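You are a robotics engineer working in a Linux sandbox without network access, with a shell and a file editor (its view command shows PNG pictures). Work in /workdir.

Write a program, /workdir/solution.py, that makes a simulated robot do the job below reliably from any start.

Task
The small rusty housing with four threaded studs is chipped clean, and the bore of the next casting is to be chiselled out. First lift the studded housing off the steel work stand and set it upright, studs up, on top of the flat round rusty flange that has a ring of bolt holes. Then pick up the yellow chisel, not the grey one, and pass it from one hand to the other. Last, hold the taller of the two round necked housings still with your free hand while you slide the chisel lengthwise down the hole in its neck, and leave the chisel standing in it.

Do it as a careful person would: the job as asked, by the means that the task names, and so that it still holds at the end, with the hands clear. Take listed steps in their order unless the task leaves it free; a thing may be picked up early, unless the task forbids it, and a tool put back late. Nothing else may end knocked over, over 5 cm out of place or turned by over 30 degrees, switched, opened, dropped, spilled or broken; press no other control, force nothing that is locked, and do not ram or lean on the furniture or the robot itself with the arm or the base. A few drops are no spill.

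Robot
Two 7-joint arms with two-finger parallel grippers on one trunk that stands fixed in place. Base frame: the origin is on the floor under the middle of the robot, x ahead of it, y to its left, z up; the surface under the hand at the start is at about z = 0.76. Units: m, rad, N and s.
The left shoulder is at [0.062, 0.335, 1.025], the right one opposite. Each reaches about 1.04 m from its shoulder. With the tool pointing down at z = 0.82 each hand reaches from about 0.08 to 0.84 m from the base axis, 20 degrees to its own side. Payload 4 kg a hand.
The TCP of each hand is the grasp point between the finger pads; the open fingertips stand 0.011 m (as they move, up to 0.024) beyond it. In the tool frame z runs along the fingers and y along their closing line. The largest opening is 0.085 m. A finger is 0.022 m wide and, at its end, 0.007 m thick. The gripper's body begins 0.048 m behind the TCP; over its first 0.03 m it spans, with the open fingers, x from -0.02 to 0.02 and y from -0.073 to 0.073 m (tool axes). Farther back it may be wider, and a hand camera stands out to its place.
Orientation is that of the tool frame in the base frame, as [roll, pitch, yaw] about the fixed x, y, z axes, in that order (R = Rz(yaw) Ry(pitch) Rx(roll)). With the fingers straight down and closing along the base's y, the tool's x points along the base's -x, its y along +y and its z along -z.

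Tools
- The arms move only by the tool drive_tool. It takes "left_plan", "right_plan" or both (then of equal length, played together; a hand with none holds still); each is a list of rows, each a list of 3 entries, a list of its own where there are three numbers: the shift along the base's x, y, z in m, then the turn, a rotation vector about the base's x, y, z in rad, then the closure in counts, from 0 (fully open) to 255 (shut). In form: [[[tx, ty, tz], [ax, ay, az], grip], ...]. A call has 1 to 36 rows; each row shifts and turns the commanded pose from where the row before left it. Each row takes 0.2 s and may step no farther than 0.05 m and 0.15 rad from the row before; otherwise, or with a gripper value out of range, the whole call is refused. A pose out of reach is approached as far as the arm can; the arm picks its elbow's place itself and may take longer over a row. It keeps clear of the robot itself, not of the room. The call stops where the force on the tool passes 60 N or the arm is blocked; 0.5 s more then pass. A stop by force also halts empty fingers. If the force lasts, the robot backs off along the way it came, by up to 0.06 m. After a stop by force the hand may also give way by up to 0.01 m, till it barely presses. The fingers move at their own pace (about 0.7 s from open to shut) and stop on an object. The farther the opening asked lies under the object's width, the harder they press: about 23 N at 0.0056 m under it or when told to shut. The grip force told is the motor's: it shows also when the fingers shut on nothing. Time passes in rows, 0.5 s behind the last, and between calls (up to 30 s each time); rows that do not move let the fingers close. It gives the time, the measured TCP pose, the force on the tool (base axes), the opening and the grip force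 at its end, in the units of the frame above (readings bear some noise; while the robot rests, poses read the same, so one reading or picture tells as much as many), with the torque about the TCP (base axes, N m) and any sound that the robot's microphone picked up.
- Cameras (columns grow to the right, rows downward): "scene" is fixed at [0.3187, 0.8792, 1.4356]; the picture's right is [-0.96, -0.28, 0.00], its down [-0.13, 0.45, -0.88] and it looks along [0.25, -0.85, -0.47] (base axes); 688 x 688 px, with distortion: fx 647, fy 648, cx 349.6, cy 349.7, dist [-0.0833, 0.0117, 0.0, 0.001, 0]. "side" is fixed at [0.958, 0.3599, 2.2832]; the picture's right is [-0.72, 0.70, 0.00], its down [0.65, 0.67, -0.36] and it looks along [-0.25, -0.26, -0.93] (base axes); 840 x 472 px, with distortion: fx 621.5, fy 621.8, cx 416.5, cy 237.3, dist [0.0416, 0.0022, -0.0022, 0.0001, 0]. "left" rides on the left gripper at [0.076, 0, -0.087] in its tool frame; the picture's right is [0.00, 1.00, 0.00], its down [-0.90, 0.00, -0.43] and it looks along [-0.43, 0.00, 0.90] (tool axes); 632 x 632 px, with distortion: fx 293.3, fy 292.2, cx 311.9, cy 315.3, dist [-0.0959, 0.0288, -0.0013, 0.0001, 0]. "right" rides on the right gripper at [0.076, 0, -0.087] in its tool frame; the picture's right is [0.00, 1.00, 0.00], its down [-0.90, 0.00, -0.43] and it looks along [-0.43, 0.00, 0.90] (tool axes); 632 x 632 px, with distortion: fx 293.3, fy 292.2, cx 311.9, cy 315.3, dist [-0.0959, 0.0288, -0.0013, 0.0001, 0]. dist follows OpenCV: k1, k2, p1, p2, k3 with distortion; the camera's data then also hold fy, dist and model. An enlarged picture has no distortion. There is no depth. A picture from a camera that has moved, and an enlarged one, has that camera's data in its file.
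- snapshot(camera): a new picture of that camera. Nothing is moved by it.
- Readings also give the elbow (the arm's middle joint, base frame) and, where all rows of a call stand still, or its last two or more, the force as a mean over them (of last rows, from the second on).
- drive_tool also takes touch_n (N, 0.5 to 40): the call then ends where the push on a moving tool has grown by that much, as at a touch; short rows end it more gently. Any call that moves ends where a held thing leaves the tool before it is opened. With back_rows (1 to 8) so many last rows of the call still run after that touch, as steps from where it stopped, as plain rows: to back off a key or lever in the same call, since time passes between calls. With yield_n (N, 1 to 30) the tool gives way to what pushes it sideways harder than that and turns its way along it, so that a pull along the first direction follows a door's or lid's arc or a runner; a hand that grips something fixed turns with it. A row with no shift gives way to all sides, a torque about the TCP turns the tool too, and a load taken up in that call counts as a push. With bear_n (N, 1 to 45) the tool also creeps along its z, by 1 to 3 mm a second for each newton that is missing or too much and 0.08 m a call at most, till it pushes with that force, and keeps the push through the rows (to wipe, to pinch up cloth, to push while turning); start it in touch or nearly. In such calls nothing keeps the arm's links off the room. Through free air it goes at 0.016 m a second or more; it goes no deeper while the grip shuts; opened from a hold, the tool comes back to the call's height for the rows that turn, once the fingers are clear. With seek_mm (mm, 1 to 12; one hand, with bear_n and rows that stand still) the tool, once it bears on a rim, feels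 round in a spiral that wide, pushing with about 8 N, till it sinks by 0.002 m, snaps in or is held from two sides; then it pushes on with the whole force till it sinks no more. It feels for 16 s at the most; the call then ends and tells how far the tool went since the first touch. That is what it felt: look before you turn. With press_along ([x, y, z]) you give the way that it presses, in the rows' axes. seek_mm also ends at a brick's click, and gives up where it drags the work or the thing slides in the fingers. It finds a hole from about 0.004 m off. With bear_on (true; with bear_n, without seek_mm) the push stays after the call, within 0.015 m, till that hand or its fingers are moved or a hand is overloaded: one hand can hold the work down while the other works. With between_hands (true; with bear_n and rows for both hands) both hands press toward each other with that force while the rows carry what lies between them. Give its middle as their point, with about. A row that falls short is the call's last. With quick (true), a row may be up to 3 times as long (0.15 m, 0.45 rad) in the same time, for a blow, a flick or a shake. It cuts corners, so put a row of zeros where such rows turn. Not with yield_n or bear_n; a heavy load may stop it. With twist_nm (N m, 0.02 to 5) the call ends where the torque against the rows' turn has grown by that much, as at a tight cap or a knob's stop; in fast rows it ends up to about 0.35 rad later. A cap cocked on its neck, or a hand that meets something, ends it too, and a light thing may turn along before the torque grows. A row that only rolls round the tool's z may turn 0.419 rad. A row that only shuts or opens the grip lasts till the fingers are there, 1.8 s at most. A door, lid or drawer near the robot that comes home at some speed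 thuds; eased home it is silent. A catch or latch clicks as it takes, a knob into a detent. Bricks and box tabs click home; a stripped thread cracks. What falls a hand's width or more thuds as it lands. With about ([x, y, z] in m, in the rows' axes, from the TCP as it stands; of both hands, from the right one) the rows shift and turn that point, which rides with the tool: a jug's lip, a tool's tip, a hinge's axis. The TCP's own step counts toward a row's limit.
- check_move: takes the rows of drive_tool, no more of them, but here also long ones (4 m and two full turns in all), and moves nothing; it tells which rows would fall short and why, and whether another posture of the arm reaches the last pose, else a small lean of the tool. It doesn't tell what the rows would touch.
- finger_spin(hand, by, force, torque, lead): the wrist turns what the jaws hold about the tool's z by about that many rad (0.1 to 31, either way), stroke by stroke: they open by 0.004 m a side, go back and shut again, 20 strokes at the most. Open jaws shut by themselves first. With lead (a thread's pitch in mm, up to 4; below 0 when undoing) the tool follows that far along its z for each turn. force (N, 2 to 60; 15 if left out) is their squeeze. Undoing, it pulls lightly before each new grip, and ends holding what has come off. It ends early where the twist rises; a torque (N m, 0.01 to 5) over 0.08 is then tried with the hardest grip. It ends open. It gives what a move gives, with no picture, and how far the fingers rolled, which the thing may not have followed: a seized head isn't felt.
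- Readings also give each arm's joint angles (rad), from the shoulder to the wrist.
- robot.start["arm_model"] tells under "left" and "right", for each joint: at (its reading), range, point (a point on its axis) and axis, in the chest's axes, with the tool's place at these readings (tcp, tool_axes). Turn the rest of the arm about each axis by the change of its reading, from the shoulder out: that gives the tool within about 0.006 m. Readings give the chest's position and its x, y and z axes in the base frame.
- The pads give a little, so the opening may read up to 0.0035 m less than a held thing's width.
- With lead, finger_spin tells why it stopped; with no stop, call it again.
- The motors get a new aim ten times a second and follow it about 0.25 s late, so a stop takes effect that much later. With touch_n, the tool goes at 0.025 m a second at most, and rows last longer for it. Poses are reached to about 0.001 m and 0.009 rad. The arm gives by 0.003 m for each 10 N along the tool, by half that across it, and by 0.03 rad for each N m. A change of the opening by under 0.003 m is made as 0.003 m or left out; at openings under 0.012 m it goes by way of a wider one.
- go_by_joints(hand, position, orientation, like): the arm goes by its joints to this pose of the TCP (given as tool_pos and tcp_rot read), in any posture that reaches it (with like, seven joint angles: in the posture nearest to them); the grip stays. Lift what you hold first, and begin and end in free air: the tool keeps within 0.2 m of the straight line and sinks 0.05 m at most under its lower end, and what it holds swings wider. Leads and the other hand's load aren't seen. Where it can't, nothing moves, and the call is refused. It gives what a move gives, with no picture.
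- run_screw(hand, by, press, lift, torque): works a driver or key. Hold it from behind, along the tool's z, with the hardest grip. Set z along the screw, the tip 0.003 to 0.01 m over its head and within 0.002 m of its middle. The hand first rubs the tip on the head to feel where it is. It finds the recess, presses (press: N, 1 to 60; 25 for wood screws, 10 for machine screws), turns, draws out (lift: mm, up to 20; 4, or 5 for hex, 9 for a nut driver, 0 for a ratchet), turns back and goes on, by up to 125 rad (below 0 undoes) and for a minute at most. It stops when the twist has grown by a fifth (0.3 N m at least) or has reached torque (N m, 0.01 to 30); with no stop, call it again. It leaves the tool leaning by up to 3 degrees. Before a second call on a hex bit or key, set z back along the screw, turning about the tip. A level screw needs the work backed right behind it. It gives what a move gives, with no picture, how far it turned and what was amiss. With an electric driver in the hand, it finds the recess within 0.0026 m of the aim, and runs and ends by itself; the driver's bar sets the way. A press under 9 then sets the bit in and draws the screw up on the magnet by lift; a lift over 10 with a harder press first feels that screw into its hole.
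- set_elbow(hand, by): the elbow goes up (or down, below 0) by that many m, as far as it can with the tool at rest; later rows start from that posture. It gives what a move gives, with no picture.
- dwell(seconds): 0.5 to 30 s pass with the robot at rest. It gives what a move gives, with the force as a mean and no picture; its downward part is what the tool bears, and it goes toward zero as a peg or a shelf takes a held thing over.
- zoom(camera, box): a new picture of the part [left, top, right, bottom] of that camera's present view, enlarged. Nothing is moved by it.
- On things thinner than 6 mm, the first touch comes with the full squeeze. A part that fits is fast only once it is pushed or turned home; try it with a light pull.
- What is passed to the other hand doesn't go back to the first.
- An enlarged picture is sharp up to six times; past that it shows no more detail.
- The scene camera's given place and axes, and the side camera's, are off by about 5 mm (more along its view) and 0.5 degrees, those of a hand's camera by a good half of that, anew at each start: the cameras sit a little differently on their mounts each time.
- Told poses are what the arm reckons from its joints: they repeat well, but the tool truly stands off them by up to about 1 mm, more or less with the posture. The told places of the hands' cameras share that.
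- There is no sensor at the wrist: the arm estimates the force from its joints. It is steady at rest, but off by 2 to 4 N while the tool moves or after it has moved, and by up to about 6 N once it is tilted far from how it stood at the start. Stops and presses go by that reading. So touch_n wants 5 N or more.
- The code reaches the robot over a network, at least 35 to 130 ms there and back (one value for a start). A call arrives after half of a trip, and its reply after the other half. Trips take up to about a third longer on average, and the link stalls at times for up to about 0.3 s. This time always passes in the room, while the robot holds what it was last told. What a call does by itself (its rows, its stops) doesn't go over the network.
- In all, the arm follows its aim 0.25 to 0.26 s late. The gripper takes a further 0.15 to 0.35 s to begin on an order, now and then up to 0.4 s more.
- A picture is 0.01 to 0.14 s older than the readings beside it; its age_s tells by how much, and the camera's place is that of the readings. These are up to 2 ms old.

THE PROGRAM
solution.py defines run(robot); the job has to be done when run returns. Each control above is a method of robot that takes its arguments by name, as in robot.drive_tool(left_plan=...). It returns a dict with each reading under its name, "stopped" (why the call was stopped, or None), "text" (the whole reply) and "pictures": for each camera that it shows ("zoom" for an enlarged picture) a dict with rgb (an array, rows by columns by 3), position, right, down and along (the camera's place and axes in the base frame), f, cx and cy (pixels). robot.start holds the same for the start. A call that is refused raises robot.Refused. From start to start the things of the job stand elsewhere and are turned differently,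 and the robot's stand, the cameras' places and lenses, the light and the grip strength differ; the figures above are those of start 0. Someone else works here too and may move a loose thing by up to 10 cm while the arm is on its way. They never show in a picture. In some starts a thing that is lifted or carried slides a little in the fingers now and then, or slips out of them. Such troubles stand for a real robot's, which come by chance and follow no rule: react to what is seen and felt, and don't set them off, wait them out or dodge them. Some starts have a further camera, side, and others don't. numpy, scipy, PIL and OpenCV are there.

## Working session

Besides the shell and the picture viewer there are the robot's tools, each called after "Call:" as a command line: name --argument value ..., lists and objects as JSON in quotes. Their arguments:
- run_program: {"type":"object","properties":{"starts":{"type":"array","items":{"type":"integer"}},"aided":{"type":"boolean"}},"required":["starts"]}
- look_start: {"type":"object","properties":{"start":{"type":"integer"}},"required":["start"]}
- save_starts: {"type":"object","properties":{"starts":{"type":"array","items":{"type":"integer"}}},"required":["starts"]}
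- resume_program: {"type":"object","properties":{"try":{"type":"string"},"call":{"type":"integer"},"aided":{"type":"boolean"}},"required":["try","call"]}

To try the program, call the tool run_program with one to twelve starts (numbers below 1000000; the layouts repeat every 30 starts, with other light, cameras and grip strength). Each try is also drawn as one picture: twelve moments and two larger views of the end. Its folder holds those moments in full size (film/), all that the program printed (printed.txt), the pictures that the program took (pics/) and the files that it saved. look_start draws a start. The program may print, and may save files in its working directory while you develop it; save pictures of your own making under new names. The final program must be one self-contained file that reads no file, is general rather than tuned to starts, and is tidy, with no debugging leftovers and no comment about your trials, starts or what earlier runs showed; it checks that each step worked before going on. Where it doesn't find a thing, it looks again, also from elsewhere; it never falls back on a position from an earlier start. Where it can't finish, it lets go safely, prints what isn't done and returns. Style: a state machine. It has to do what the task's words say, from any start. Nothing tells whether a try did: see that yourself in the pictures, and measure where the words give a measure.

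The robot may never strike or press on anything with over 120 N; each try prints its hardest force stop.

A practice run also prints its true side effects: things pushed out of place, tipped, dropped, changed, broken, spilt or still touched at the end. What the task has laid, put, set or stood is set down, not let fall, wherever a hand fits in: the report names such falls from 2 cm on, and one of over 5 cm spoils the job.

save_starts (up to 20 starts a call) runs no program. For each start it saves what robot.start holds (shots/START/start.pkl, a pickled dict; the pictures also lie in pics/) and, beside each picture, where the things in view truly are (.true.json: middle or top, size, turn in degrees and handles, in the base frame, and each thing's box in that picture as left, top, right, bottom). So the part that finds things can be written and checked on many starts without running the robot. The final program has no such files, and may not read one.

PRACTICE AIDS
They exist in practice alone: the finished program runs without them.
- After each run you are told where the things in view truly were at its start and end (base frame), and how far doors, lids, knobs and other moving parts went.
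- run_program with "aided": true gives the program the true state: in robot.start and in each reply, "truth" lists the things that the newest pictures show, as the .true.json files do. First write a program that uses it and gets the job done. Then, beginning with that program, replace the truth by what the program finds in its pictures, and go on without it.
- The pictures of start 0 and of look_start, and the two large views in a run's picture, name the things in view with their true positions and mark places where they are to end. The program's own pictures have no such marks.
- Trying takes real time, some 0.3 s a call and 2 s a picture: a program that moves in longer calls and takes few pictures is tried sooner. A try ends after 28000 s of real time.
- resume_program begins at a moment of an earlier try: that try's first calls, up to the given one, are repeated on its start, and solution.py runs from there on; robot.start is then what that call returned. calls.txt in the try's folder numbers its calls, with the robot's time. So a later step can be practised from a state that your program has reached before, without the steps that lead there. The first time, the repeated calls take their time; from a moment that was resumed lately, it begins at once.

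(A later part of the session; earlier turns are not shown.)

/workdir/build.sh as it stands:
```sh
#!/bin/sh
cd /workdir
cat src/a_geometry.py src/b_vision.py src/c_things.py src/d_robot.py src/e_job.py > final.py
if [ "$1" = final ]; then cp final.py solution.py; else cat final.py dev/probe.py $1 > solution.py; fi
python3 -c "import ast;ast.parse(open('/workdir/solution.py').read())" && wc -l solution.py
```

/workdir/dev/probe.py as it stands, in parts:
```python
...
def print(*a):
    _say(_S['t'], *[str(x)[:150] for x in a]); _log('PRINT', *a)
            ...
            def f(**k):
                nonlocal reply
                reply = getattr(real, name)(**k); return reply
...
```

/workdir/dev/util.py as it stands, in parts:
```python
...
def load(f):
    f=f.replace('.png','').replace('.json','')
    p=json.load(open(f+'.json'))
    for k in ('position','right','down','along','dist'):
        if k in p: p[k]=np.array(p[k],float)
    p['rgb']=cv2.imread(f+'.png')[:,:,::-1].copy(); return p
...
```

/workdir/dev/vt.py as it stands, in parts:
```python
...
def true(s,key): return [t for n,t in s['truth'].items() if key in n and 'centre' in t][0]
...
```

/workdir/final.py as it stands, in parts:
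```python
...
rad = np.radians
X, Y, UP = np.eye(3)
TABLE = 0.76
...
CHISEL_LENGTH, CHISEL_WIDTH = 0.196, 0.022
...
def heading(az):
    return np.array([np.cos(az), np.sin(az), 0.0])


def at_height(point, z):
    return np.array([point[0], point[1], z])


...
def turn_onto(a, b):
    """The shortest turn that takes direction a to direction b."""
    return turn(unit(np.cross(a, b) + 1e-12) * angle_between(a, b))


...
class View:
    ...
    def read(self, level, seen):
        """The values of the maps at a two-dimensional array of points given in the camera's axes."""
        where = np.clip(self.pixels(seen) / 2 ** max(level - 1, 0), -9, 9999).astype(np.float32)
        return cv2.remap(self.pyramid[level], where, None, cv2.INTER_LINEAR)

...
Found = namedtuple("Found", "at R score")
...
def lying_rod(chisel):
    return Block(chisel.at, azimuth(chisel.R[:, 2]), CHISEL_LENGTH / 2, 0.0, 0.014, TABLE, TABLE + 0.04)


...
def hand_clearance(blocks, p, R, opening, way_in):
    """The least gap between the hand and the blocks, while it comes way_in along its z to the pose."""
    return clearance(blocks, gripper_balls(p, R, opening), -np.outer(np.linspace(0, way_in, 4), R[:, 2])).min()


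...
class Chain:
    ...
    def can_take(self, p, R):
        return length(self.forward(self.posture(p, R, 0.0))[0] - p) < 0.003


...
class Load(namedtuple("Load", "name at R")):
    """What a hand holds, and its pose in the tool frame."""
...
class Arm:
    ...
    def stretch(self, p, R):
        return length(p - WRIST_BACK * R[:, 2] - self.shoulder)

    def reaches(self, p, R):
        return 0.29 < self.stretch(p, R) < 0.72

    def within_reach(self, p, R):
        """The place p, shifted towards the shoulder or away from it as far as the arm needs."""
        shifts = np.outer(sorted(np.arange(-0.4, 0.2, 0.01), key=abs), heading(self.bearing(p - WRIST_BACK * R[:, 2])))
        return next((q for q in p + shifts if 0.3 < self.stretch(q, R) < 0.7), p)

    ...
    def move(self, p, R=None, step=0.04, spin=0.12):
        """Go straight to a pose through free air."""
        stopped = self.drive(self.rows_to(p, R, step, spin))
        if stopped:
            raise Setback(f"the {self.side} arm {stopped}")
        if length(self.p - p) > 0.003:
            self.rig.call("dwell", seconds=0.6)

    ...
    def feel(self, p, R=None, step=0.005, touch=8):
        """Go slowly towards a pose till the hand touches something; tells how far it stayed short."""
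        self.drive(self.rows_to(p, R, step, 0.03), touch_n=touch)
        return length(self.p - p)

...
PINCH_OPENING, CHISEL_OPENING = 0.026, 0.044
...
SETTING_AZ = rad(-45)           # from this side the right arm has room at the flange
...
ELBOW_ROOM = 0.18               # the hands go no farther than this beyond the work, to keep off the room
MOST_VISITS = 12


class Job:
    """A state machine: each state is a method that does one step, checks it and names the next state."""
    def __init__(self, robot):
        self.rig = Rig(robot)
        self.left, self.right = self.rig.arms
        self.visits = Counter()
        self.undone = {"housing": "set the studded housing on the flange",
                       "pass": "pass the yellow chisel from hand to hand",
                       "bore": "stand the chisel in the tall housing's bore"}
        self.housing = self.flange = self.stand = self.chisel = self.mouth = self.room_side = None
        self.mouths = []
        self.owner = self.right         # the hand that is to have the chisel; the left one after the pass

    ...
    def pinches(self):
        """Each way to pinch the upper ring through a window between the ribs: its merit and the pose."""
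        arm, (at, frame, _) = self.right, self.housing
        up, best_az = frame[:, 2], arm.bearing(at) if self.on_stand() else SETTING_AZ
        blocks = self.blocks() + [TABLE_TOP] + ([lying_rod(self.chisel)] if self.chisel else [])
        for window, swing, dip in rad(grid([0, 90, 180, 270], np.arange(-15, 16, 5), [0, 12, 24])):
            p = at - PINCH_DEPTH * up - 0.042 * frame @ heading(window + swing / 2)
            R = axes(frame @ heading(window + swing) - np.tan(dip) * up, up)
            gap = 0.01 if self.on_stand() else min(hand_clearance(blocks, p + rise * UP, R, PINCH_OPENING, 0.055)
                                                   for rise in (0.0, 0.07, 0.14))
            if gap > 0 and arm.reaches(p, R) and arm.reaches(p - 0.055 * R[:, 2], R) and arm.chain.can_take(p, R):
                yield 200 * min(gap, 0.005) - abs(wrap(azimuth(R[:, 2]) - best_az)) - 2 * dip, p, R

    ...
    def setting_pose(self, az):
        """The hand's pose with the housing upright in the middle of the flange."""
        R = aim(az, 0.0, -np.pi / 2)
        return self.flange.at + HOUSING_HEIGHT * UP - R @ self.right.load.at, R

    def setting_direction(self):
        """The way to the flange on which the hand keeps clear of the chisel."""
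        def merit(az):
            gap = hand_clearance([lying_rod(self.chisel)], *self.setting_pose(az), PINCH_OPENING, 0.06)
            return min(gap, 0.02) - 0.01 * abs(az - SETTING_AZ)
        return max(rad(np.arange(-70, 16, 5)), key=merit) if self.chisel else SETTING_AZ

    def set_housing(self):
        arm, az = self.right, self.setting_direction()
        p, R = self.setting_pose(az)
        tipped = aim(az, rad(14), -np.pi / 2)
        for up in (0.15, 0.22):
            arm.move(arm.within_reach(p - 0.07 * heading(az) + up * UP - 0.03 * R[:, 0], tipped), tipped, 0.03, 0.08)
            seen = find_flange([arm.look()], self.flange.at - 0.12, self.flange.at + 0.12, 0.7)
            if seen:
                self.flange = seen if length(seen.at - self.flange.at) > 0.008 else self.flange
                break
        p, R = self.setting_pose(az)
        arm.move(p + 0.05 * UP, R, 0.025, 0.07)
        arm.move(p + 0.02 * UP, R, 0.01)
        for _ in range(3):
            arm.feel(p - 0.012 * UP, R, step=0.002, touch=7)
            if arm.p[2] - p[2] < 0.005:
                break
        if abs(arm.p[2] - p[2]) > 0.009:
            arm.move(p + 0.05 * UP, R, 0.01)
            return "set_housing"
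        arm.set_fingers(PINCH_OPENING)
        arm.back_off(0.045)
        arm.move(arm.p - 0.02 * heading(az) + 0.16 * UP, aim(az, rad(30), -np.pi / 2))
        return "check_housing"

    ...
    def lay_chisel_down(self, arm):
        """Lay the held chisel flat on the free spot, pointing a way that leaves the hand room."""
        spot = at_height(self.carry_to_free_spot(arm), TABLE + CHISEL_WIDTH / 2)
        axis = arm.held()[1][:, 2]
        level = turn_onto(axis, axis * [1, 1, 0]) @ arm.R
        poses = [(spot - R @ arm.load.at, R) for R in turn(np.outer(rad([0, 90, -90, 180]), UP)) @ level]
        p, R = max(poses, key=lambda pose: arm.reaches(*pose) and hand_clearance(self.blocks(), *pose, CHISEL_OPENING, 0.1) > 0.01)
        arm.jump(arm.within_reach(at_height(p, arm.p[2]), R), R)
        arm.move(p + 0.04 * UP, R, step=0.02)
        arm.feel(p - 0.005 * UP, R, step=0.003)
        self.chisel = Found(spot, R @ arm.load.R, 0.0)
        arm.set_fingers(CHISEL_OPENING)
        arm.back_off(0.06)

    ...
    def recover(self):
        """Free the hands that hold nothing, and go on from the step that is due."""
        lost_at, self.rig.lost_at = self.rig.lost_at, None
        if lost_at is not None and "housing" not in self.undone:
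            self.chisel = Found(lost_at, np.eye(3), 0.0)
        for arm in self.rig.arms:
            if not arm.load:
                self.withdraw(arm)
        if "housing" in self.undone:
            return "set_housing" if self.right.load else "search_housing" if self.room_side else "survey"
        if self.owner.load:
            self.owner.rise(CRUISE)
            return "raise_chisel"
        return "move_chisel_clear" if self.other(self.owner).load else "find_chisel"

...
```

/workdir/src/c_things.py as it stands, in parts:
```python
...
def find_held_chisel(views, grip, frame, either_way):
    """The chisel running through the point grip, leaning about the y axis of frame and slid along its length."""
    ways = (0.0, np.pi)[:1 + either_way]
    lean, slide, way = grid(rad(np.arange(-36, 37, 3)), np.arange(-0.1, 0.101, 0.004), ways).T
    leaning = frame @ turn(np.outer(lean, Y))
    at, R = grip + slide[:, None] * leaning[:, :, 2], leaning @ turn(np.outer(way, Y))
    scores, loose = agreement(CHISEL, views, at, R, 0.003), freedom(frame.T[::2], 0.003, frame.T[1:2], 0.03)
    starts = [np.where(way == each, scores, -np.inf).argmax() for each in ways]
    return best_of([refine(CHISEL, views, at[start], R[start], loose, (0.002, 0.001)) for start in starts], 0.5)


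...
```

```bash
cd /workdir && python3 - <<'E'
p='src/e_job.py'; s=open(p).read()
old=s[s.index("    def setting_direction(self):"):s.index("    def set_housing(self):")]
new='''    def setting_direction(self):
        """The way to the flange on which the hand keeps clear of the chisel and the arm has room to back off."""
        def merit(az):
            p, R = self.setting_pose(az)
            gap = hand_clearance([lying_rod(self.chisel)], p, R, PINCH_OPENING, 0.06)
            return self.right.has_room(p, R), min(gap, 0.008) - 0.005 * abs(az - SETTING_AZ)
        return max(rad(np.arange(-70, 16, 5)), key=merit) if self.chisel else SETTING_AZ

'''
s=s.replace(old,new)
s=s.replace("if gap > 0 and arm.reaches(p, R) and arm.reaches(p - 0.055 * R[:, 2], R) and arm.chain.can_take(p, R):","if gap > 0 and arm.reaches(p, R) and arm.has_room(p, R) and arm.chain.can_take(p, R):")
s=s.replace('''        arm.move(p + 0.04 * UP, R, step=0.02)
        arm.feel(p - 0.005 * UP, R, step=0.003)
''','''        arm.feel(p - 0.005 * UP, R)
''')
s=s.replace('''        lost_at, self.rig.lost_at = self.rig.lost_at, None
        if lost_at is not None and "housing" not in self.undone:
            self.chisel = Found(lost_at, np.eye(3), 0.0)
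''','''        lost_at, self.rig.lost_at = self.rig.lost_at, None
        if lost_at is not None:
            self.slips += 1
            if self.slips <= MOST_SLIPS:
                self.visits.clear()
            if "housing" not in self.undone:
                self.chisel = Found(lost_at, np.eye(3), 0.0)
''')
s=s.replace("        self.visits = Counter()\n","        self.visits, self.slips = Counter(), 0\n")
s=s.replace("MOST_VISITS = 12\n","MOST_VISITS = 9                 # to one state; the count begins anew when a thing has slipped\nMOST_SLIPS = 30\n")
open(p,'w').write(s)
p='src/d_robot.py'; s=open(p).read()
s=s.replace("0.0, 0.014, TABLE, TABLE + 0.04)","0.0, 0.014, TABLE, TABLE + CHISEL_WIDTH)")
s=s.replace('''    def within_reach(self, p, R):''','''    def has_room(self, p, R):
        """Whether the hand can back away from a pose without the elbow having to swing aside."""
        return self.stretch(p - 0.065 * R[:, 2], R) > 0.325

    def within_reach(self, p, R):''')
open(p,'w').write(s)
p='src/c_things.py'; s=open(p).read()
s=s.replace("rad(np.arange(-36, 37, 3))","rad(np.arange(-60, 61, 3))")
open(p,'w').write(s)
E
./build.sh; cat > /tmp/s6.py <<'E'
exec(open('/workdir/final.py').read())
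import pickle,json,glob
class Fake: Refused=Exception
mount_error=lambda *a: np.zeros(3)
rng=np.random.default_rng(0)
for i in range(30):
    r=Fake(); r.start=pickle.load(open(f'/workdir/shots/{i}/start.pkl','rb'))
    T={}
    for g in glob.glob(f'/workdir/shots/{i}/pics/*.true.json'):
        d=json.load(open(g))
        for t in (d if isinstance(d,list) else d.get('things',d)): T[t['name']]=t
    j=Job(r); f=np.array(T['adapter flange']['centre']); c=T['yellow cold chisel']
    j.flange=Found(at_height(f,0.79),np.eye(3),0); j.right.load=Load('housing',np.array([0,0.0045,0.042]),np.eye(3))
    j.chisel=Found(np.array(c['centre']),turn_onto(UP,heading(rad(c['yaw']))),0)
    az=j.setting_direction(); p,R=j.setting_pose(az)
    print(i,f[:2],c['centre'][:2],c['yaw'],'az %.0f'%np.degrees(az),'gap %.0f'%(1000*hand_clearance([lying_rod(j.chisel)],p,R,PINCH_OPENING,0.06)),'stretch %.2f'%j.right.stretch(p-0.065*R[:,2],R),p.round(3))
E
python3 /tmp/s6.py
```

```text
1474 solution.py
0 [ 0.693 -0.411] [0.443, -0.293] -104.0 az -45 gap 11 stretch 0.44 [ 0.663 -0.381  0.839]
1 [ 0.693 -0.411] [0.465, -0.378] -3.0 az -45 gap 40 stretch 0.44 [ 0.663 -0.381  0.839]
2 [ 0.693 -0.461] [0.493, -0.44] 176.0 az -45 gap 36 stretch 0.42 [ 0.663 -0.431  0.839]
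3 [ 0.693 -0.461] [0.48, -0.324] -7.0 az -65 gap 21 stretch 0.55 [ 0.675 -0.423  0.839]
4 [ 0.693 -0.461] [0.564, -0.242] 172.0 az -40 gap 9 stretch 0.39 [ 0.661 -0.434  0.839]
5 [ 0.693 -0.411] [0.512, -0.052] 168.0 az -45 gap 48 stretch 0.44 [ 0.663 -0.381  0.839]
6 [ 0.693 -0.461] [0.537, -0.222] 179.0 az -45 gap 10 stretch 0.42 [ 0.663 -0.431  0.839]
7 [ 0.693 -0.361] [0.425, -0.169] -116.0 az -45 gap 11 stretch 0.47 [ 0.663 -0.331  0.839]
8 [ 0.693 -0.411] [0.493, -0.124] 1.0 az -45 gap 11 stretch 0.44 [ 0.663 -0.381  0.839]
9 [ 0.743 -0.461] [0.635, -0.084] 104.0 az -45 gap 54 stretch 0.46 [ 0.713 -0.431  0.839]
10 [ 0.693 -0.411] [0.454, -0.299] 130.0 az -45 gap 42 stretch 0.44 [ 0.663 -0.381  0.839]
11 [ 0.693 -0.411] [0.505, -0.192] 102.0 az -45 gap 11 stretch 0.44 [ 0.663 -0.381  0.839]
12 [ 0.693 -0.411] [0.512, 0.007] 138.0 az -45 gap 109 stretch 0.44 [ 0.663 -0.381  0.839]
13 [ 0.693 -0.461] [0.444, -0.368] -62.0 az -45 gap 43 stretch 0.42 [ 0.663 -0.431  0.839]
14 [ 0.693 -0.411] [0.451, -0.14] -76.0 az -45 gap 11 stretch 0.44 [ 0.663 -0.381  0.839]
15 [ 0.693 -0.361] [0.634, -0.106] -72.0 az -45 gap 28 stretch 0.47 [ 0.663 -0.331  0.839]
16 [ 0.693 -0.461] [0.458, -0.402] -75.0 az -45 gap 38 stretch 0.42 [ 0.663 -0.431  0.839]
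17 [ 0.693 -0.461] [0.505, -0.431] 66.0 az -50 gap 11 stretch 0.45 [ 0.666 -0.429  0.839]
18 [ 0.743 -0.411] [0.596, -0.052] 141.0 az -45 gap 73 stretch 0.48 [ 0.713 -0.381  0.839]
19 [ 0.693 -0.411] [0.537, -0.151] 162.0 az -45 gap 13 stretch 0.44 [ 0.663 -0.381  0.839]
20 [ 0.693 -0.361] [0.46, 0.032] -43.0 az -45 gap 69 stretch 0.47 [ 0.663 -0.331  0.839]
21 [ 0.693 -0.411] [0.507, -0.259] -1.0 az -40 gap 7 stretch 0.41 [ 0.661 -0.384  0.839]
22 [ 0.693 -0.411] [0.456, -0.136] 48.0 az -45 gap 11 stretch 0.44 [ 0.663 -0.381  0.839]
23 [ 0.693 -0.461] [0.534, -0.074] 28.0 az -45 gap 32 stretch 0.42 [ 0.663 -0.431  0.839]
24 [ 0.693 -0.361] [0.576, -0.165] -137.0 az -45 gap 7 stretch 0.47 [ 0.663 -0.331  0.839]
25 [ 0.693 -0.361] [0.427, -0.159] -67.0 az -45 gap 11 stretch 0.47 [ 0.663 -0.331  0.839]
26 [ 0.693 -0.361] [0.497, -0.126] -141.0 az -45 gap 11 stretch 0.47 [ 0.663 -0.331  0.839]
27 [ 0.693 -0.361] [0.506, -0.208] 85.0 az -45 gap 11 stretch 0.47 [ 0.663 -0.331  0.839]
28 [ 0.693 -0.411] [0.448, -0.291] 91.0 az -45 gap 11 stretch 0.44 [ 0.663 -0.381  0.839]
29 [ 0.693 -0.361] [0.505, 0.076] -31.0 az -45 gap 128 stretch 0.47 [ 0.663 -0.331  0.839]
```

```bash
cd /workdir && ls && wc -l src/*.py final.py solution.py && cat build.sh
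```

```text
build.sh
dev
final.py
lg
pics
runs
shots
solution.py
src
start0
view
    99 src/a_geometry.py
   170 src/b_vision.py
   254 src/c_things.py
   290 src/d_robot.py
   580 src/e_job.py
  1393 final.py
  1474 solution.py
  4260 total
#!/bin/sh
cd /workdir
cat src/a_geometry.py src/b_vision.py src/c_things.py src/d_robot.py src/e_job.py > final.py
if [ "$1" = final ]; then cp final.py solution.py; else cat final.py dev/probe.py $1 > solution.py; fi
python3 -c "import ast;ast.parse(open('/workdir/solution.py').read())" && wc -l solution.py
```

```bash
cd /workdir && cat src/e_job.py
```

```text
# ---------------------------------------------------------------- the job

CRUISE = TABLE + 0.34           # an empty hand passes over everything at this height
CARRY = TABLE + 0.16            # a level chisel passes over the castings at this height
MEETING = np.array([0.55, 0.06, TABLE + 0.19])      # where both hands work with ease
OFFER_AZ = {"right": rad(45), "left": rad(-45)}
LOOKOUTS = {"left": [((0.62, 0.16, 1.33), (0.78, 0.16, TABLE)), ((0.50, 0.26, 1.33), (0.60, 0.28, TABLE)),
                     ((0.46, 0.48, 1.28), (0.58, 0.42, TABLE))],
            "right": [((0.68, -0.16, 1.33), (0.80, -0.12, TABLE)), ((0.56, -0.18, 1.33), (0.62, -0.22, TABLE)),
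                      ((0.46, -0.38, 1.28), (0.50, -0.32, TABLE))]}
OTHER_ANGLES = [np.array(shift) for shift in ((0, 0, 0), (-0.07, 0.04, 0.03), (0.03, -0.05, -0.03))]
PINCH_OPENING, CHISEL_OPENING = 0.026, 0.044
PINCH_DEPTH = 0.0045            # the pinch is centred this far under the housing's upper face
SETTING_AZ = rad(-45)           # from this side the right arm has room at the flange
LIFTING_SWIVEL = 1.3            # the elbow swung aside spares the shoulder at long reach
HEAD_GRIP = 0.065               # a grip this far behind the chisel's middle stays out of the bore
ELBOW_ROOM = 0.18               # the hands go no farther than this beyond the work, to keep off the room
MOST_VISITS = 9                 # to one state; the count begins anew when a thing has slipped
MOST_SLIPS = 30


class Job:
    """A state machine: each state is a method that does one step, checks it and names the next state."""

    def __init__(self, robot):
        self.rig = Rig(robot)
        self.left, self.right = self.rig.arms
        self.visits, self.slips = Counter(), 0
        self.undone = {"housing": "set the studded housing on the flange",
                       "pass": "pass the yellow chisel from hand to hand",
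                       "bore": "stand the chisel in the tall housing's bore"}
        self.housing = self.flange = self.stand = self.chisel = self.mouth = self.room_side = None
        self.mouths = []
        self.owner = self.right         # the hand that is to have the chisel; the left one after the pass

    def run(self):
        state = "survey"
        while state != "done":
            self.visits[state] += 1
            if self.visits[state] > MOST_VISITS:
                print(f"Giving up: {state} does not succeed.")
                return self.give_up()
            try:
                state = getattr(self, state)()
            except Setback as setback:
                print(f"{state}: {setback}")
                state = "recover"
        print("The job is done.")

    def other(self, arm):
        return self.left if arm is self.right else self.right

    def other_angle(self, state):
        return OTHER_ANGLES[(self.visits[state] - 1) % len(OTHER_ANGLES)]

    # ------------------------------------------------------------ the room

    def stand_top(self):
        top = self.stand.at[2]
        return Block(self.stand.at, azimuth(self.stand.R[:, 0]), STAND_HALF, STAND_HALF, 0.0, top - 0.03, top + 0.05)

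    def blocks(self):
        """What is known to stand on and beside the table, apart from the chisel."""
        blocks = [cylinder(mouth.at, CASTING_RADIUS, TABLE + CASTING_FOOT) for mouth in self.mouths]
        blocks += [cylinder(mouth.at, NECK_RADIUS + 0.002, mouth.at[2]) for mouth in self.mouths]
        blocks += [cylinder(self.flange.at, FLANGE_RADIUS, self.flange.at[2])]
        if "housing" not in self.undone:
            blocks += [cylinder(self.housing.at, RING_RADIUS + 0.005, self.housing.at[2] + 0.022)]
        legs = self.stand.at + grid([-1, 1], [-1, 1], [0]) * (STAND_HALF - 0.012) @ self.stand.R.T
        return blocks + [cylinder(leg, 0.018, leg[2]) for leg in legs] + [self.stand_top(), self.room_side]

    def free_spot(self):
        """The place near the meeting point that has room all round."""
        places = MEETING + lattice([-0.02, -0.2, 0], [0.08, 0.1, 0], 0.02)
        room = np.min([block.distance(places - drop * UP) for block in self.blocks() for drop in (0, 0.17)], axis=0)
        return places[np.argmax(np.minimum(room, 0.18) - 0.2 * np.linalg.norm(places - MEETING, axis=1))]

    def park(self, arm):
        """Take an empty hand up and over to its own side."""
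        eye, target = map(np.array, LOOKOUTS[arm.side][-1])
        p, R = view_pose(eye, target, arm.bearing(target))
        if length(arm.p - p) > 0.1:
            arm.rise(CRUISE)
            arm.jump(p, R)

    def look_over_table(self, state):
        return [arm.look_from(eye + self.other_angle(state), np.array(target))
                for arm in self.rig.arms for eye, target in LOOKOUTS[arm.side]]

    def survey(self):
        views = self.look_over_table("survey")
        self.mouths = find_mouths(views, WORK_LOW + 0.04 * UP, WORK_HIGH + 0.17 * UP, 2.0)[:2]
        self.flange = find_flange(views, WORK_LOW, WORK_HIGH, 1.1, [mouth.at for mouth in self.mouths])
        self.housing = find_raised_housing(views)
        self.stand = self.housing and find_stand(views, self.housing.at)
        self.chisel = find_flat_chisel(views)
        if len(self.mouths) < 2 or not (self.flange and self.housing and self.stand):
            return "survey"
        self.mouth = max(self.mouths, key=lambda mouth: mouth.at[2])
        outermost = min(thing.at[1] for thing in (self.flange, self.housing, *self.mouths))
        self.room_side = Block(np.array([0.0, outermost - ELBOW_ROOM - 1.0, 0.0]), 0.0, 2.0, 1.0, 0.0, 0.0, 3.0)
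        return "grip_housing"

    # ------------------------------------------------------------ the studded housing

    def on_stand(self):
        return self.housing.at[2] > self.stand.at[2]

    def search_housing(self):
        """The housing is not where it was thought to be: look on the table and the flange, then on the stand."""
        self.park(self.right)
        self.right.set_fingers(FULL_OPENING)
        views = self.look_over_table("search_housing")
        seen = find_fallen_housing(views, [mouth.at for mouth in self.mouths]) or find_raised_housing(views)
        self.housing, self.chisel = seen or self.housing, find_flat_chisel(views) or self.chisel
        return "grip_housing" if seen else "search_housing"

    def pinches(self):
        """Each way to pinch the upper ring through a window between the ribs: its merit and the pose."""
        arm, (at, frame, _) = self.right, self.housing
        up, best_az = frame[:, 2], arm.bearing(at) if self.on_stand() else SETTING_AZ
        blocks = self.blocks() + [TABLE_TOP] + ([lying_rod(self.chisel)] if self.chisel else [])
        for window, swing, dip in rad(grid([0, 90, 180, 270], np.arange(-15, 16, 5), [0, 12, 24])):
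            p = at - PINCH_DEPTH * up - 0.042 * frame @ heading(window + swing / 2)
            R = axes(frame @ heading(window + swing) - np.tan(dip) * up, up)
            gap = 0.01 if self.on_stand() else min(hand_clearance(blocks, p + rise * UP, R, PINCH_OPENING, 0.055)
                                                   for rise in (0.0, 0.07, 0.14))
            if gap > 0 and arm.reaches(p, R) and arm.has_room(p, R) and arm.chain.can_take(p, R):
                yield 200 * min(gap, 0.005) - abs(wrap(azimuth(R[:, 2]) - best_az)) - 2 * dip, p, R

    def grip_housing(self):
        arm, rough = self.right, self.housing.at
        az, eye = arm.bearing(rough), at_height(rough, max(rough[2] + 0.24, CRUISE + 0.06)) + 0.4 * self.other_angle("grip_housing")
        arm.set_fingers(FULL_OPENING)
        views = [arm.look_from(eye - 0.14 * heading(az + side), rough, 0.11) for side in (rad(35), rad(-35))]
        seen = find_housing(views, rough - 0.03, rough + 0.03, 2, 1.0)
        self.housing = seen or self.housing
        pinches = seen and list(self.pinches())
        if not pinches:
            return "search_housing"
        _, p, R = max(pinches, key=lambda pinch: pinch[0])
        near = p - 0.055 * R[:, 2]
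        above = arm.within_reach(at_height(near - 0.07 * R[:, 2] * self.on_stand(), max(near[2] + 0.07, CRUISE)), R)
        arm.rise(CRUISE)
        arm.jump(above, R, LIFTING_SWIVEL * self.on_stand())
        arm.set_fingers(PINCH_OPENING)
        arm.move(near, R, step=0.02)
        now = refine(HOUSING, [arm.look()], seen.at, seen.R, freedom((X, Y, UP), 0.003), (0.002, 0.001))
        in_place = now.score > 0.9 and length(now.at - seen.at) < 0.012
        if in_place and arm.feel(p, R, touch=10) < 0.006 and arm.grasp("housing", seen, PINCH_DEPTH):
            return "lift_housing"
        arm.set_fingers(PINCH_OPENING)
        arm.move(near, R, step=0.02)
        arm.move(above, R, step=0.02)
        return "grip_housing"

    def lift_housing(self):
        arm = self.right
        az = azimuth(arm.R[:, 2])
        level = aim(az, 0.0, -np.pi / 2)
        if self.on_stand():
            arm.move(arm.p - 0.035 * arm.R[:, 2] + 0.03 * arm.R[:, 1], step=0.008)
            arm.move(arm.p - 0.06 * heading(az) + 0.015 * UP, level, 0.02, 0.09)
        else:
            arm.move(arm.p + 0.06 * UP, level, 0.008, 0.07)
        arm.move(arm.within_reach(at_height(arm.p - 0.12 * heading(az), max(arm.p[2], CARRY + 0.05)), level), step=0.03)
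        arm.raise_elbow()
        return "set_housing"

    def setting_pose(self, az):
        """The hand's pose with the housing upright in the middle of the flange."""
        R = aim(az, 0.0, -np.pi / 2)
        return self.flange.at + HOUSING_HEIGHT * UP - R @ self.right.load.at, R

    def setting_direction(self):
        """The way to the flange on which the hand keeps clear of the chisel and the arm has room to back off."""
        def merit(az):
            p, R = self.setting_pose(az)
            gap = hand_clearance([lying_rod(self.chisel)], p, R, PINCH_OPENING, 0.06)
            return self.right.has_room(p, R), min(gap, 0.008) - 0.005 * abs(az - SETTING_AZ)
        return max(rad(np.arange(-70, 16, 5)), key=merit) if self.chisel else SETTING_AZ

    def set_housing(self):
        arm, az = self.right, self.setting_direction()
        p, R = self.setting_pose(az)
        tipped = aim(az, rad(14), -np.pi / 2)
        for up in (0.15, 0.22):
            arm.move(arm.within_reach(p - 0.07 * heading(az) + up * UP - 0.03 * R[:, 0], tipped), tipped, 0.03, 0.08)
            seen = find_flange([arm.look()], self.flange.at - 0.12, self.flange.at + 0.12, 0.7)
            if seen:
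                self.flange = seen if length(seen.at - self.flange.at) > 0.008 else self.flange
                break
        p, R = self.setting_pose(az)
        arm.move(p + 0.05 * UP, R, 0.025, 0.07)
        arm.move(p + 0.02 * UP, R, 0.01)
        for _ in range(3):
            arm.feel(p - 0.012 * UP, R, step=0.002, touch=7)
            if arm.p[2] - p[2] < 0.005:
                break
        if abs(arm.p[2] - p[2]) > 0.009:
            arm.move(p + 0.05 * UP, R, 0.01)
            return "set_housing"
        arm.set_fingers(PINCH_OPENING)
        arm.back_off(0.045)
        arm.move(arm.p - 0.02 * heading(az) + 0.16 * UP, aim(az, rad(30), -np.pi / 2))
        return "check_housing"

    def check_housing(self):
        arm, top = self.right, self.flange.at + HOUSING_HEIGHT * UP
        az, shift = arm.bearing(top), self.other_angle("check_housing")
        arm.set_fingers(FULL_OPENING)
        arm.rise(CRUISE)
        views = [arm.look_from(top - 0.16 * heading(az + side) + 0.36 * UP + shift, top, 0.17) for side in (rad(20), rad(-40))]
        seen = find_housing(views, top - [0.1, 0.1, 0.035], top + [0.1, 0.1, 0.015], 3, 1.3)
        if not seen:
            return "search_housing" if self.visits["check_housing"] % 2 == 0 else "check_housing"
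        self.housing, off = seen, seen.at - top
        if length(off[:2]) > FLANGE_RADIUS - RING_RADIUS or abs(off[2]) > 0.012 or angle_between(seen.R[:, 2], UP) > rad(6):
            return "grip_housing"
        self.undone.pop("housing")
        return "grip_chisel" if self.chisel else "find_chisel"

    # ------------------------------------------------------------ picking up the chisel

    def find_chisel(self):
        """Look from above where the chisel was last known, then over the whole table, then closely."""
        arm, near = self.owner, at_height(self.chisel.at if self.chisel else MEETING, TABLE)
        shift, az = self.other_angle("find_chisel"), arm.bearing(near)
        self.park(self.other(arm))
        arm.rise(CRUISE)
        arm.set_fingers(FULL_OPENING)
        views = [arm.look_from(near - 0.15 * heading(az + side) + 0.48 * UP + shift, near) for side in (rad(60), rad(-60))]
        self.chisel = find_standing_chisel(views, self.mouths)
        if self.chisel:
            return "draw_chisel_out"
        self.chisel = find_loose_chisel(views, self.blocks())
        if not self.chisel:
            self.park(arm)
            self.chisel = find_loose_chisel(views + self.look_over_table("find_chisel"), self.blocks())
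            return "find_chisel"
        if chisel_gap(self.chisel, self.blocks()) < 0.03:
            middle, across = self.chisel.at, heading(azimuth(self.chisel.R[:, 2]) + np.pi / 2)
            views += [arm.look_from(at_height(middle + side * across, TABLE + 0.48), middle, 0.16) for side in (-0.15, 0.15)]
            self.chisel = find_loose_chisel(views, self.blocks()) or self.chisel
        return "grip_chisel"

    def chisel_grasps(self, arm):
        """Each way for an arm to take the loose chisel: its merit, the pose, and whether it suits the next step."""
        axis, blocks = self.chisel.R[:, 2], self.blocks()
        square = axes(-UP + axis * axis[2], np.cross(UP, axis))
        best_along, best_lean = (0.0, 0.0) if arm is self.right else (-0.045, 15.0)
        pads = grid([-0.011, 0.011], [-CHISEL_OPENING / 2 - 0.007, CHISEL_OPENING / 2 + 0.007], [fingertip(0.02)])
        for along, lean, roll, flip in grid(np.arange(-0.075, 0.05, 0.015), np.arange(-60, 61, 15), [-12, 0, 12], [0, 1]):
            R = turn(axis * rad(roll)) @ square @ turn(-Y * rad(lean)) @ turn(UP * np.pi * flip)
            if R[2, 2] > -0.2:
                continue
            p = self.chisel.at + along * axis - 0.004 * R[:, 2]
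            p = p + R[:, 2] * max(0, TABLE + 0.002 - (p + pads @ R.T)[:, 2].min()) / R[2, 2]
            if not (arm.reaches(p, R) and arm.reaches(p - 0.06 * R[:, 2], R)):
                continue
            gap = hand_clearance(blocks, p, R, CHISEL_OPENING, 0.1)
            gap = min(gap, gripper_balls(p, R, 0.0)[:3, 2].min() - TABLE - 0.03)
            in_place = abs(along - best_along) < (0.02 if arm is self.right else 0.01)
            suits = arm is self.owner and not flip and in_place and abs(lean - best_lean) < 20
            merit = (100 * min(gap, 0.008) + 10 * min(gap, 0.03) + 0.5 * suits - 0.01 * abs(roll)
                     - 4 * abs(along - best_along * suits) - 0.003 * abs(lean - best_lean * suits))
            if gap > 0:
                yield merit, p, R, suits

    def grip_chisel(self):
        for arm in (self.owner, self.other(self.owner)):
            grasps = list(self.chisel_grasps(arm))
            if grasps:
                break
        else:
            return "find_chisel"
        _, p, R, suits = max(grasps, key=lambda grasp: grasp[0])
        self.park(self.other(arm))
        arm.rise(CRUISE)
        arm.jump(arm.within_reach(at_height(p - 0.1 * R[:, 2], CRUISE), R), R)
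        arm.set_fingers(CHISEL_OPENING)
        arm.move(arm.within_reach(p - 0.09 * R[:, 2], R), R)
        planned = self.chisel
        self.chisel = refind_chisel([arm.look()], planned)
        if not self.chisel:
            self.chisel = planned
            return "find_chisel"
        swing = turn(UP * wrap(azimuth(self.chisel.R[:, 2]) - azimuth(planned.R[:, 2])))
        if length(self.chisel.at - planned.at) > 0.02 or angle_between(swing @ X, X) > rad(10):
            return "grip_chisel"
        p, R = self.chisel.at + swing @ (p - planned.at), swing @ R
        arm.move(p - 0.04 * R[:, 2], R, step=0.02)
        short = arm.feel(p, R, touch=10)
        if short < 0.006 and chisel_still_there([arm.look()], self.chisel) and arm.grasp("chisel", self.chisel):
            self.lift_chisel(arm)
            return "raise_chisel" if suits else "move_chisel_clear"
        arm.set_fingers(CHISEL_OPENING)
        arm.move(arm.within_reach(p - 0.1 * R[:, 2], R), step=0.02)
        return "find_chisel"

    def lift_chisel(self, arm):
        """Lift the chisel over the castings, first shifting it as far as they and the work stand make necessary."""
        points = chisel_points(self.chisel)
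        height = CARRY + max(0, self.chisel.at[2] - points[:, 2].min())
        balls = np.vstack([gripper_balls(arm.p, arm.R, CHISEL_WIDTH), np.insert(points, 3, CHISEL_WIDTH / 2, axis=1)])
        shifts = np.array([out * heading(rad(az)) + up * UP for out, az, up
                           in grid(np.arange(0, 0.21, 0.02), np.arange(0, 360, 15), [0.02, 0.06, 0.1])])
        tops = shifts * [1, 1, 0] + (height - arm.p[2]) * UP
        ways = np.vstack([np.linspace(0, shifts, 6), np.linspace(shifts, tops, 5)])
        crowding = (np.maximum(0.02 - clearance(self.blocks(), balls, ways), 0) ** 2).sum(0)
        arm.move(arm.p + shifts[np.argmin(crowding + 0.002 * np.linalg.norm(tops, axis=1))], step=0.015)
        arm.rise(height)

    def carry_to_free_spot(self, arm):
        """Take the chisel to the free spot, over the work stand if that is in the way, and point the hand down."""
        spot, az = self.free_spot(), OFFER_AZ[arm.side]
        place = at_height(spot - 0.04 * heading(az), max(arm.p[2], CARRY))
        if self.stand_top().distance(np.linspace(arm.p, place, 8)).min() < length(arm.load.at) + CHISEL_LENGTH / 2:
            arm.rise(CRUISE)
            arm.swing_to(arm.within_reach(at_height(place, CRUISE), arm.R))
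        arm.swing_to(place)
        arm.jump(place, aim(az, np.pi / 2))
        return spot

    def lay_chisel_down(self, arm):
        """Lay the held chisel flat on the free spot, pointing a way that leaves the hand room."""
        spot = at_height(self.carry_to_free_spot(arm), TABLE + CHISEL_WIDTH / 2)
        axis = arm.held()[1][:, 2]
        level = turn_onto(axis, axis * [1, 1, 0]) @ arm.R
        poses = [(spot - R @ arm.load.at, R) for R in turn(np.outer(rad([0, 90, -90, 180]), UP)) @ level]
        p, R = max(poses, key=lambda pose: arm.reaches(*pose) and hand_clearance(self.blocks(), *pose, CHISEL_OPENING, 0.1) > 0.01)
        arm.jump(arm.within_reach(at_height(p, arm.p[2]), R), R)
        arm.feel(p - 0.005 * UP, R)
        self.chisel = Found(spot, R @ arm.load.R, 0.0)
        arm.set_fingers(CHISEL_OPENING)
        arm.back_off(0.06)

    def move_chisel_clear(self):
        self.lay_chisel_down(self.left if self.left.load else self.right)
        return "grip_chisel"

    # ------------------------------------------------------------ from hand to hand

    @staticmethod
    def hanging_pose(arm, tip, az):
        """The pose in which the held chisel hangs plumb, with its edge at tip."""
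        axis = arm.load.R[:, 2]
        R = aim(az, np.arctan2(axis[2], -axis[0]))
        return tip - R @ (arm.load.at + axis * CHISEL_LENGTH / 2), R

    @staticmethod
    def sight_chisel(arm, views, whole):
        """Measure how the chisel leans in a hand; with the whole of it in view, also where it is gripped.

        Tells whether it was seen.
        """
        across, (at, frame) = arm.R[:, 1], arm.held()
        frame = axes(frame[:, 2] - across * (frame[:, 2] @ across), across)
        overhang = (at - arm.p) @ frame[:, 2]
        grip = at - overhang * frame[:, 2]
        seen = find_held_chisel(views, grip, frame, either_way=whole)
        if seen:
            slid = (seen.at - grip) @ seen.R[:, 2] - overhang
            arm.note_load(seen if whole else seen._replace(at=seen.at - slid * seen.R[:, 2]))
        return bool(seen)

    def raise_chisel(self):
        """Bring the chisel over the free spot and stand it up there, edge down."""
        arm = self.owner
        tip = at_height(self.carry_to_free_spot(arm), TABLE + 0.09)
        arm.move(*self.hanging_pose(arm, tip, OFFER_AZ[arm.side]), spin=0.09)
        return "inspect_chisel"

    def inspect_chisel(self):
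        """See with the free hand's camera that the chisel hangs edge down and leaves room for the next step."""
        arm, free = self.owner, self.other(self.owner)
        az, shift = OFFER_AZ[free.side], 0.3 * self.other_angle("inspect_chisel")
        free.set_fingers(FULL_OPENING)
        free.jump(arm.held()[0] - 0.11 * heading(az) + 0.11 * UP + shift, aim(az, rad(25)))
        seen = self.sight_chisel(arm, [free.look(), arm.look()], whole=True)
        if not seen and self.visits["inspect_chisel"] % len(OTHER_ANGLES):
            return "inspect_chisel"
        self.chisel = Found(*arm.held(), 0.0)
        axis = self.chisel.R[:, 2]
        overhang = (self.chisel.at - arm.p) @ axis
        if seen and axis[2] < -0.7 and (overhang < HEAD_GRIP - 0.04 if arm is self.right else overhang > 0.035):
            return "pass_chisel" if arm is self.right else "hold_casting"
        self.park(free)
        return "move_chisel_clear"

    @staticmethod
    def take_by_head(arm, chisel, az):
        """Take the upright chisel from the side, near its head; tells whether the hand has it."""
        axis = chisel.R[:, 2]
        p, R = chisel.at - HEAD_GRIP * axis, turn_onto(-UP, axis) @ aim(az, rad(30))
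        arm.set_fingers(0.05)
        arm.move(p - 0.05 * R[:, 2], R, step=0.025)
        if arm.feel(p, R, touch=10) < 0.008 and arm.grasp("chisel", chisel):
            return True
        arm.set_fingers(0.05)
        arm.back_off(0.08)
        return False

    def pass_chisel(self):
        giver, taker = self.right, self.left
        if not self.take_by_head(taker, self.chisel, OFFER_AZ["left"]):
            return "inspect_chisel"
        giver.set_fingers(0.06)
        self.owner = taker
        self.undone.pop("pass")
        giver.back_off(0.045)
        return "hold_casting"

    # ------------------------------------------------------------ into the bore

    def refind_mouth(self, views, spread):
        """Measure the bore's place afresh; two views give its height as well."""
        reach = spread * (X + Y) + 0.004 * UP * (len(views) > 1)
        mouths = find_mouths(views, self.mouth.at - reach, self.mouth.at + reach, 1.7)
        if mouths:
            self.mouths = [mouths[0] if mouth is self.mouth else mouth for mouth in self.mouths]
            self.mouth = mouths[0]
        return bool(mouths)

    def neck_pose(self):
        az = self.right.bearing(self.mouth.at)
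        return self.mouth.at - 0.021 * UP - 0.004 * heading(az), aim(az, rad(14)), az

    def hold_casting(self):
        carrier, holder = self.left, self.right
        p, R, az = self.neck_pose()
        wait, hang = self.hanging_pose(carrier, self.mouth.at + 0.09 * heading(az + np.pi / 2) + 0.045 * UP, az - np.pi / 2)
        carrier.move(at_height(carrier.p, wait[2]), hang, step=0.03)
        carrier.move(wait, hang, step=0.03)
        holder.set_fingers(FULL_OPENING)
        lookout = p - 0.10 * heading(az) + 0.14 * UP + 0.4 * self.other_angle("hold_casting")
        if angle_between(holder.R[:, 2], R[:, 2]) > rad(30):
            holder.jump(at_height(p - 0.28 * heading(az), CRUISE), R)
        holder.move(lookout, R)
        view = holder.look()
        if not self.refind_mouth([view], 0.11) or length(self.neck_pose()[0] - p) > 0.02:
            return "hold_casting"
        if not self.sight_chisel(carrier, [view], whole=False):
            return "hold_casting"
        p, R, az = self.neck_pose()
        holder.move(p - 0.052 * heading(az) + 0.05 * UP, R, step=0.02)
        holder.move(p - 0.046 * heading(az), R, step=0.02)
        if self.refind_mouth([view, holder.look()], 0.016):
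            p = self.neck_pose()[0]
            if holder.feel(p, R, touch=12) < 0.008:
                holder.set_fingers(0.0)
                if abs(holder.opening - 2 * NECK_RADIUS) < 0.006:
                    return "insert_chisel"
        self.release_casting()
        return "hold_casting"

    def release_casting(self):
        arm = self.right
        back = -heading(azimuth(arm.R[:, 2]))
        arm.set_fingers(FULL_OPENING)
        arm.move(arm.p + 0.05 * back, step=0.02)
        arm.move(arm.p + 0.065 * back + 0.13 * UP, step=0.03)

    def chisel_beside_mouth(self):
        """Whether the holding hand's picture shows the chisel off to one side of the bore."""
        offsets = np.arange(-0.04, 0.041, 0.001)
        places = (self.mouth.at + np.outer(offsets, self.right.R[:, 1]))[:, None] + np.outer(np.linspace(0, 0.05, 11), UP)
        yellow = self.right.look().colour(YELLOW, places.reshape(-1, 3), 0.001)[0].reshape(len(offsets), -1)
        yellow = np.sort(yellow)[:, -3:].mean(1)
        return yellow.sum() > 8 and abs(offsets @ yellow / yellow.sum()) > 0.009

    def insert_chisel(self):
        carrier, holder = self.left, self.right
        az = azimuth(holder.R[:, 2]) - np.pi / 2
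        self.refind_mouth([holder.look()], 0.012)
        high, R = self.hanging_pose(carrier, self.mouth.at + 0.045 * UP, az)
        floor = self.hanging_pose(carrier, at_height(self.mouth.at, TABLE), az)[0]
        carrier.move(high, R, step=0.02)
        carrier.feel(high - 0.04 * UP, R, step=0.008)
        if not self.chisel_beside_mouth():
            for _ in range(3):
                if carrier.feel(floor + 0.015 * UP, R, touch=7) < 0.05:
                    break
            if carrier.p[2] - floor[2] < 0.065 and not self.chisel_beside_mouth():
                return "let_go"
        carrier.move(high, R, step=0.015)
        self.release_casting()
        return "hold_casting"

    def let_go(self):
        """Stand the chisel on the bottom of the bore, then take both hands away."""
        for _ in range(3):
            before = self.left.p[2]
            self.left.feel(self.left.p - 0.04 * UP, step=0.002, touch=7)
            if before - self.left.p[2] < 0.002:
                break
        self.left.set_fingers(0.05)
        self.left.back_off(0.12)
        self.release_casting()
        return "check_chisel"

    def check_chisel(self):
        """Both hands' cameras must show the yellow shank standing out of the bore."""
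        self.left.set_fingers(FULL_OPENING)
        places = self.mouth.at + lattice([-0.024, -0.024, 0.02], [0.024, 0.024, 0.06], 0.008)
        if len(coloured([arm.look() for arm in self.rig.arms], places, YELLOW, 0.003, 0.6, 2)) < 8:
            self.chisel = self.mouth
            return "find_chisel"
        self.undone.pop("bore")
        return "done"

    def draw_chisel_out(self):
        """The chisel has dropped into a bore: take it out again, so as to set it down properly."""
        arm, az = self.owner, OFFER_AZ[self.owner.side]
        R = aim(az, rad(30))
        lookout = self.chisel.at + HEAD_GRIP * UP - 0.11 * R[:, 2]
        arm.jump(at_height(lookout + 0.05 * R[:, 1], CRUISE), R)
        views = [arm.look()]
        arm.move(lookout, R, step=0.025)
        seen = find_standing_chisel(views + [arm.look()], self.mouths)
        if not (seen and self.take_by_head(arm, seen, az)):
            return "find_chisel"
        arm.move(arm.p + 0.15 * UP, step=0.015)
        return "hold_casting" if arm is self.left else "move_chisel_clear"

    # ------------------------------------------------------------ when a step has gone wrong

    def recover(self):
        """Free the hands that hold nothing, and go on from the step that is due."""
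        lost_at, self.rig.lost_at = self.rig.lost_at, None
        if lost_at is not None:
            self.slips += 1
            if self.slips <= MOST_SLIPS:
                self.visits.clear()
            if "housing" not in self.undone:
                self.chisel = Found(lost_at, np.eye(3), 0.0)
        for arm in self.rig.arms:
            if not arm.load:
                self.withdraw(arm)
        if "housing" in self.undone:
            return "set_housing" if self.right.load else "search_housing" if self.room_side else "survey"
        if self.owner.load:
            self.owner.rise(CRUISE)
            return "raise_chisel"
        return "move_chisel_clear" if self.other(self.owner).load else "find_chisel"

    def withdraw(self, arm):
        if arm.p[2] < CRUISE - 0.01:
            arm.set_fingers(min(arm.opening + 0.025, FULL_OPENING))
            arm.move(arm.within_reach(arm.p - 0.1 * arm.R[:, 2], arm.R), step=0.02)
            arm.rise(CRUISE)

    def put_down(self, arm):
        if arm.load.name == "chisel":
            arm.rise(CRUISE)
            self.lay_chisel_down(arm)
        else:
            spot = self.free_spot()
            arm.move(at_height(spot, max(arm.p[2], spot[2])), aim(0.0, rad(15), -np.pi / 2), step=0.02)
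            arm.feel(at_height(spot, TABLE), step=0.004)

    def give_up(self):
        for arm in sorted(self.rig.arms, key=lambda arm: bool(arm.load)):
            for _ in range(3):
                try:
                    if arm.load:
                        self.put_down(arm)
                    self.withdraw(arm)
                    self.park(arm)
                    break
                except Setback as setback:
                    print(f"give_up: {setback}")
        for step in self.undone.values():
            print(f"Not done: {step}.")


def run(robot):
    Job(robot).run()
```

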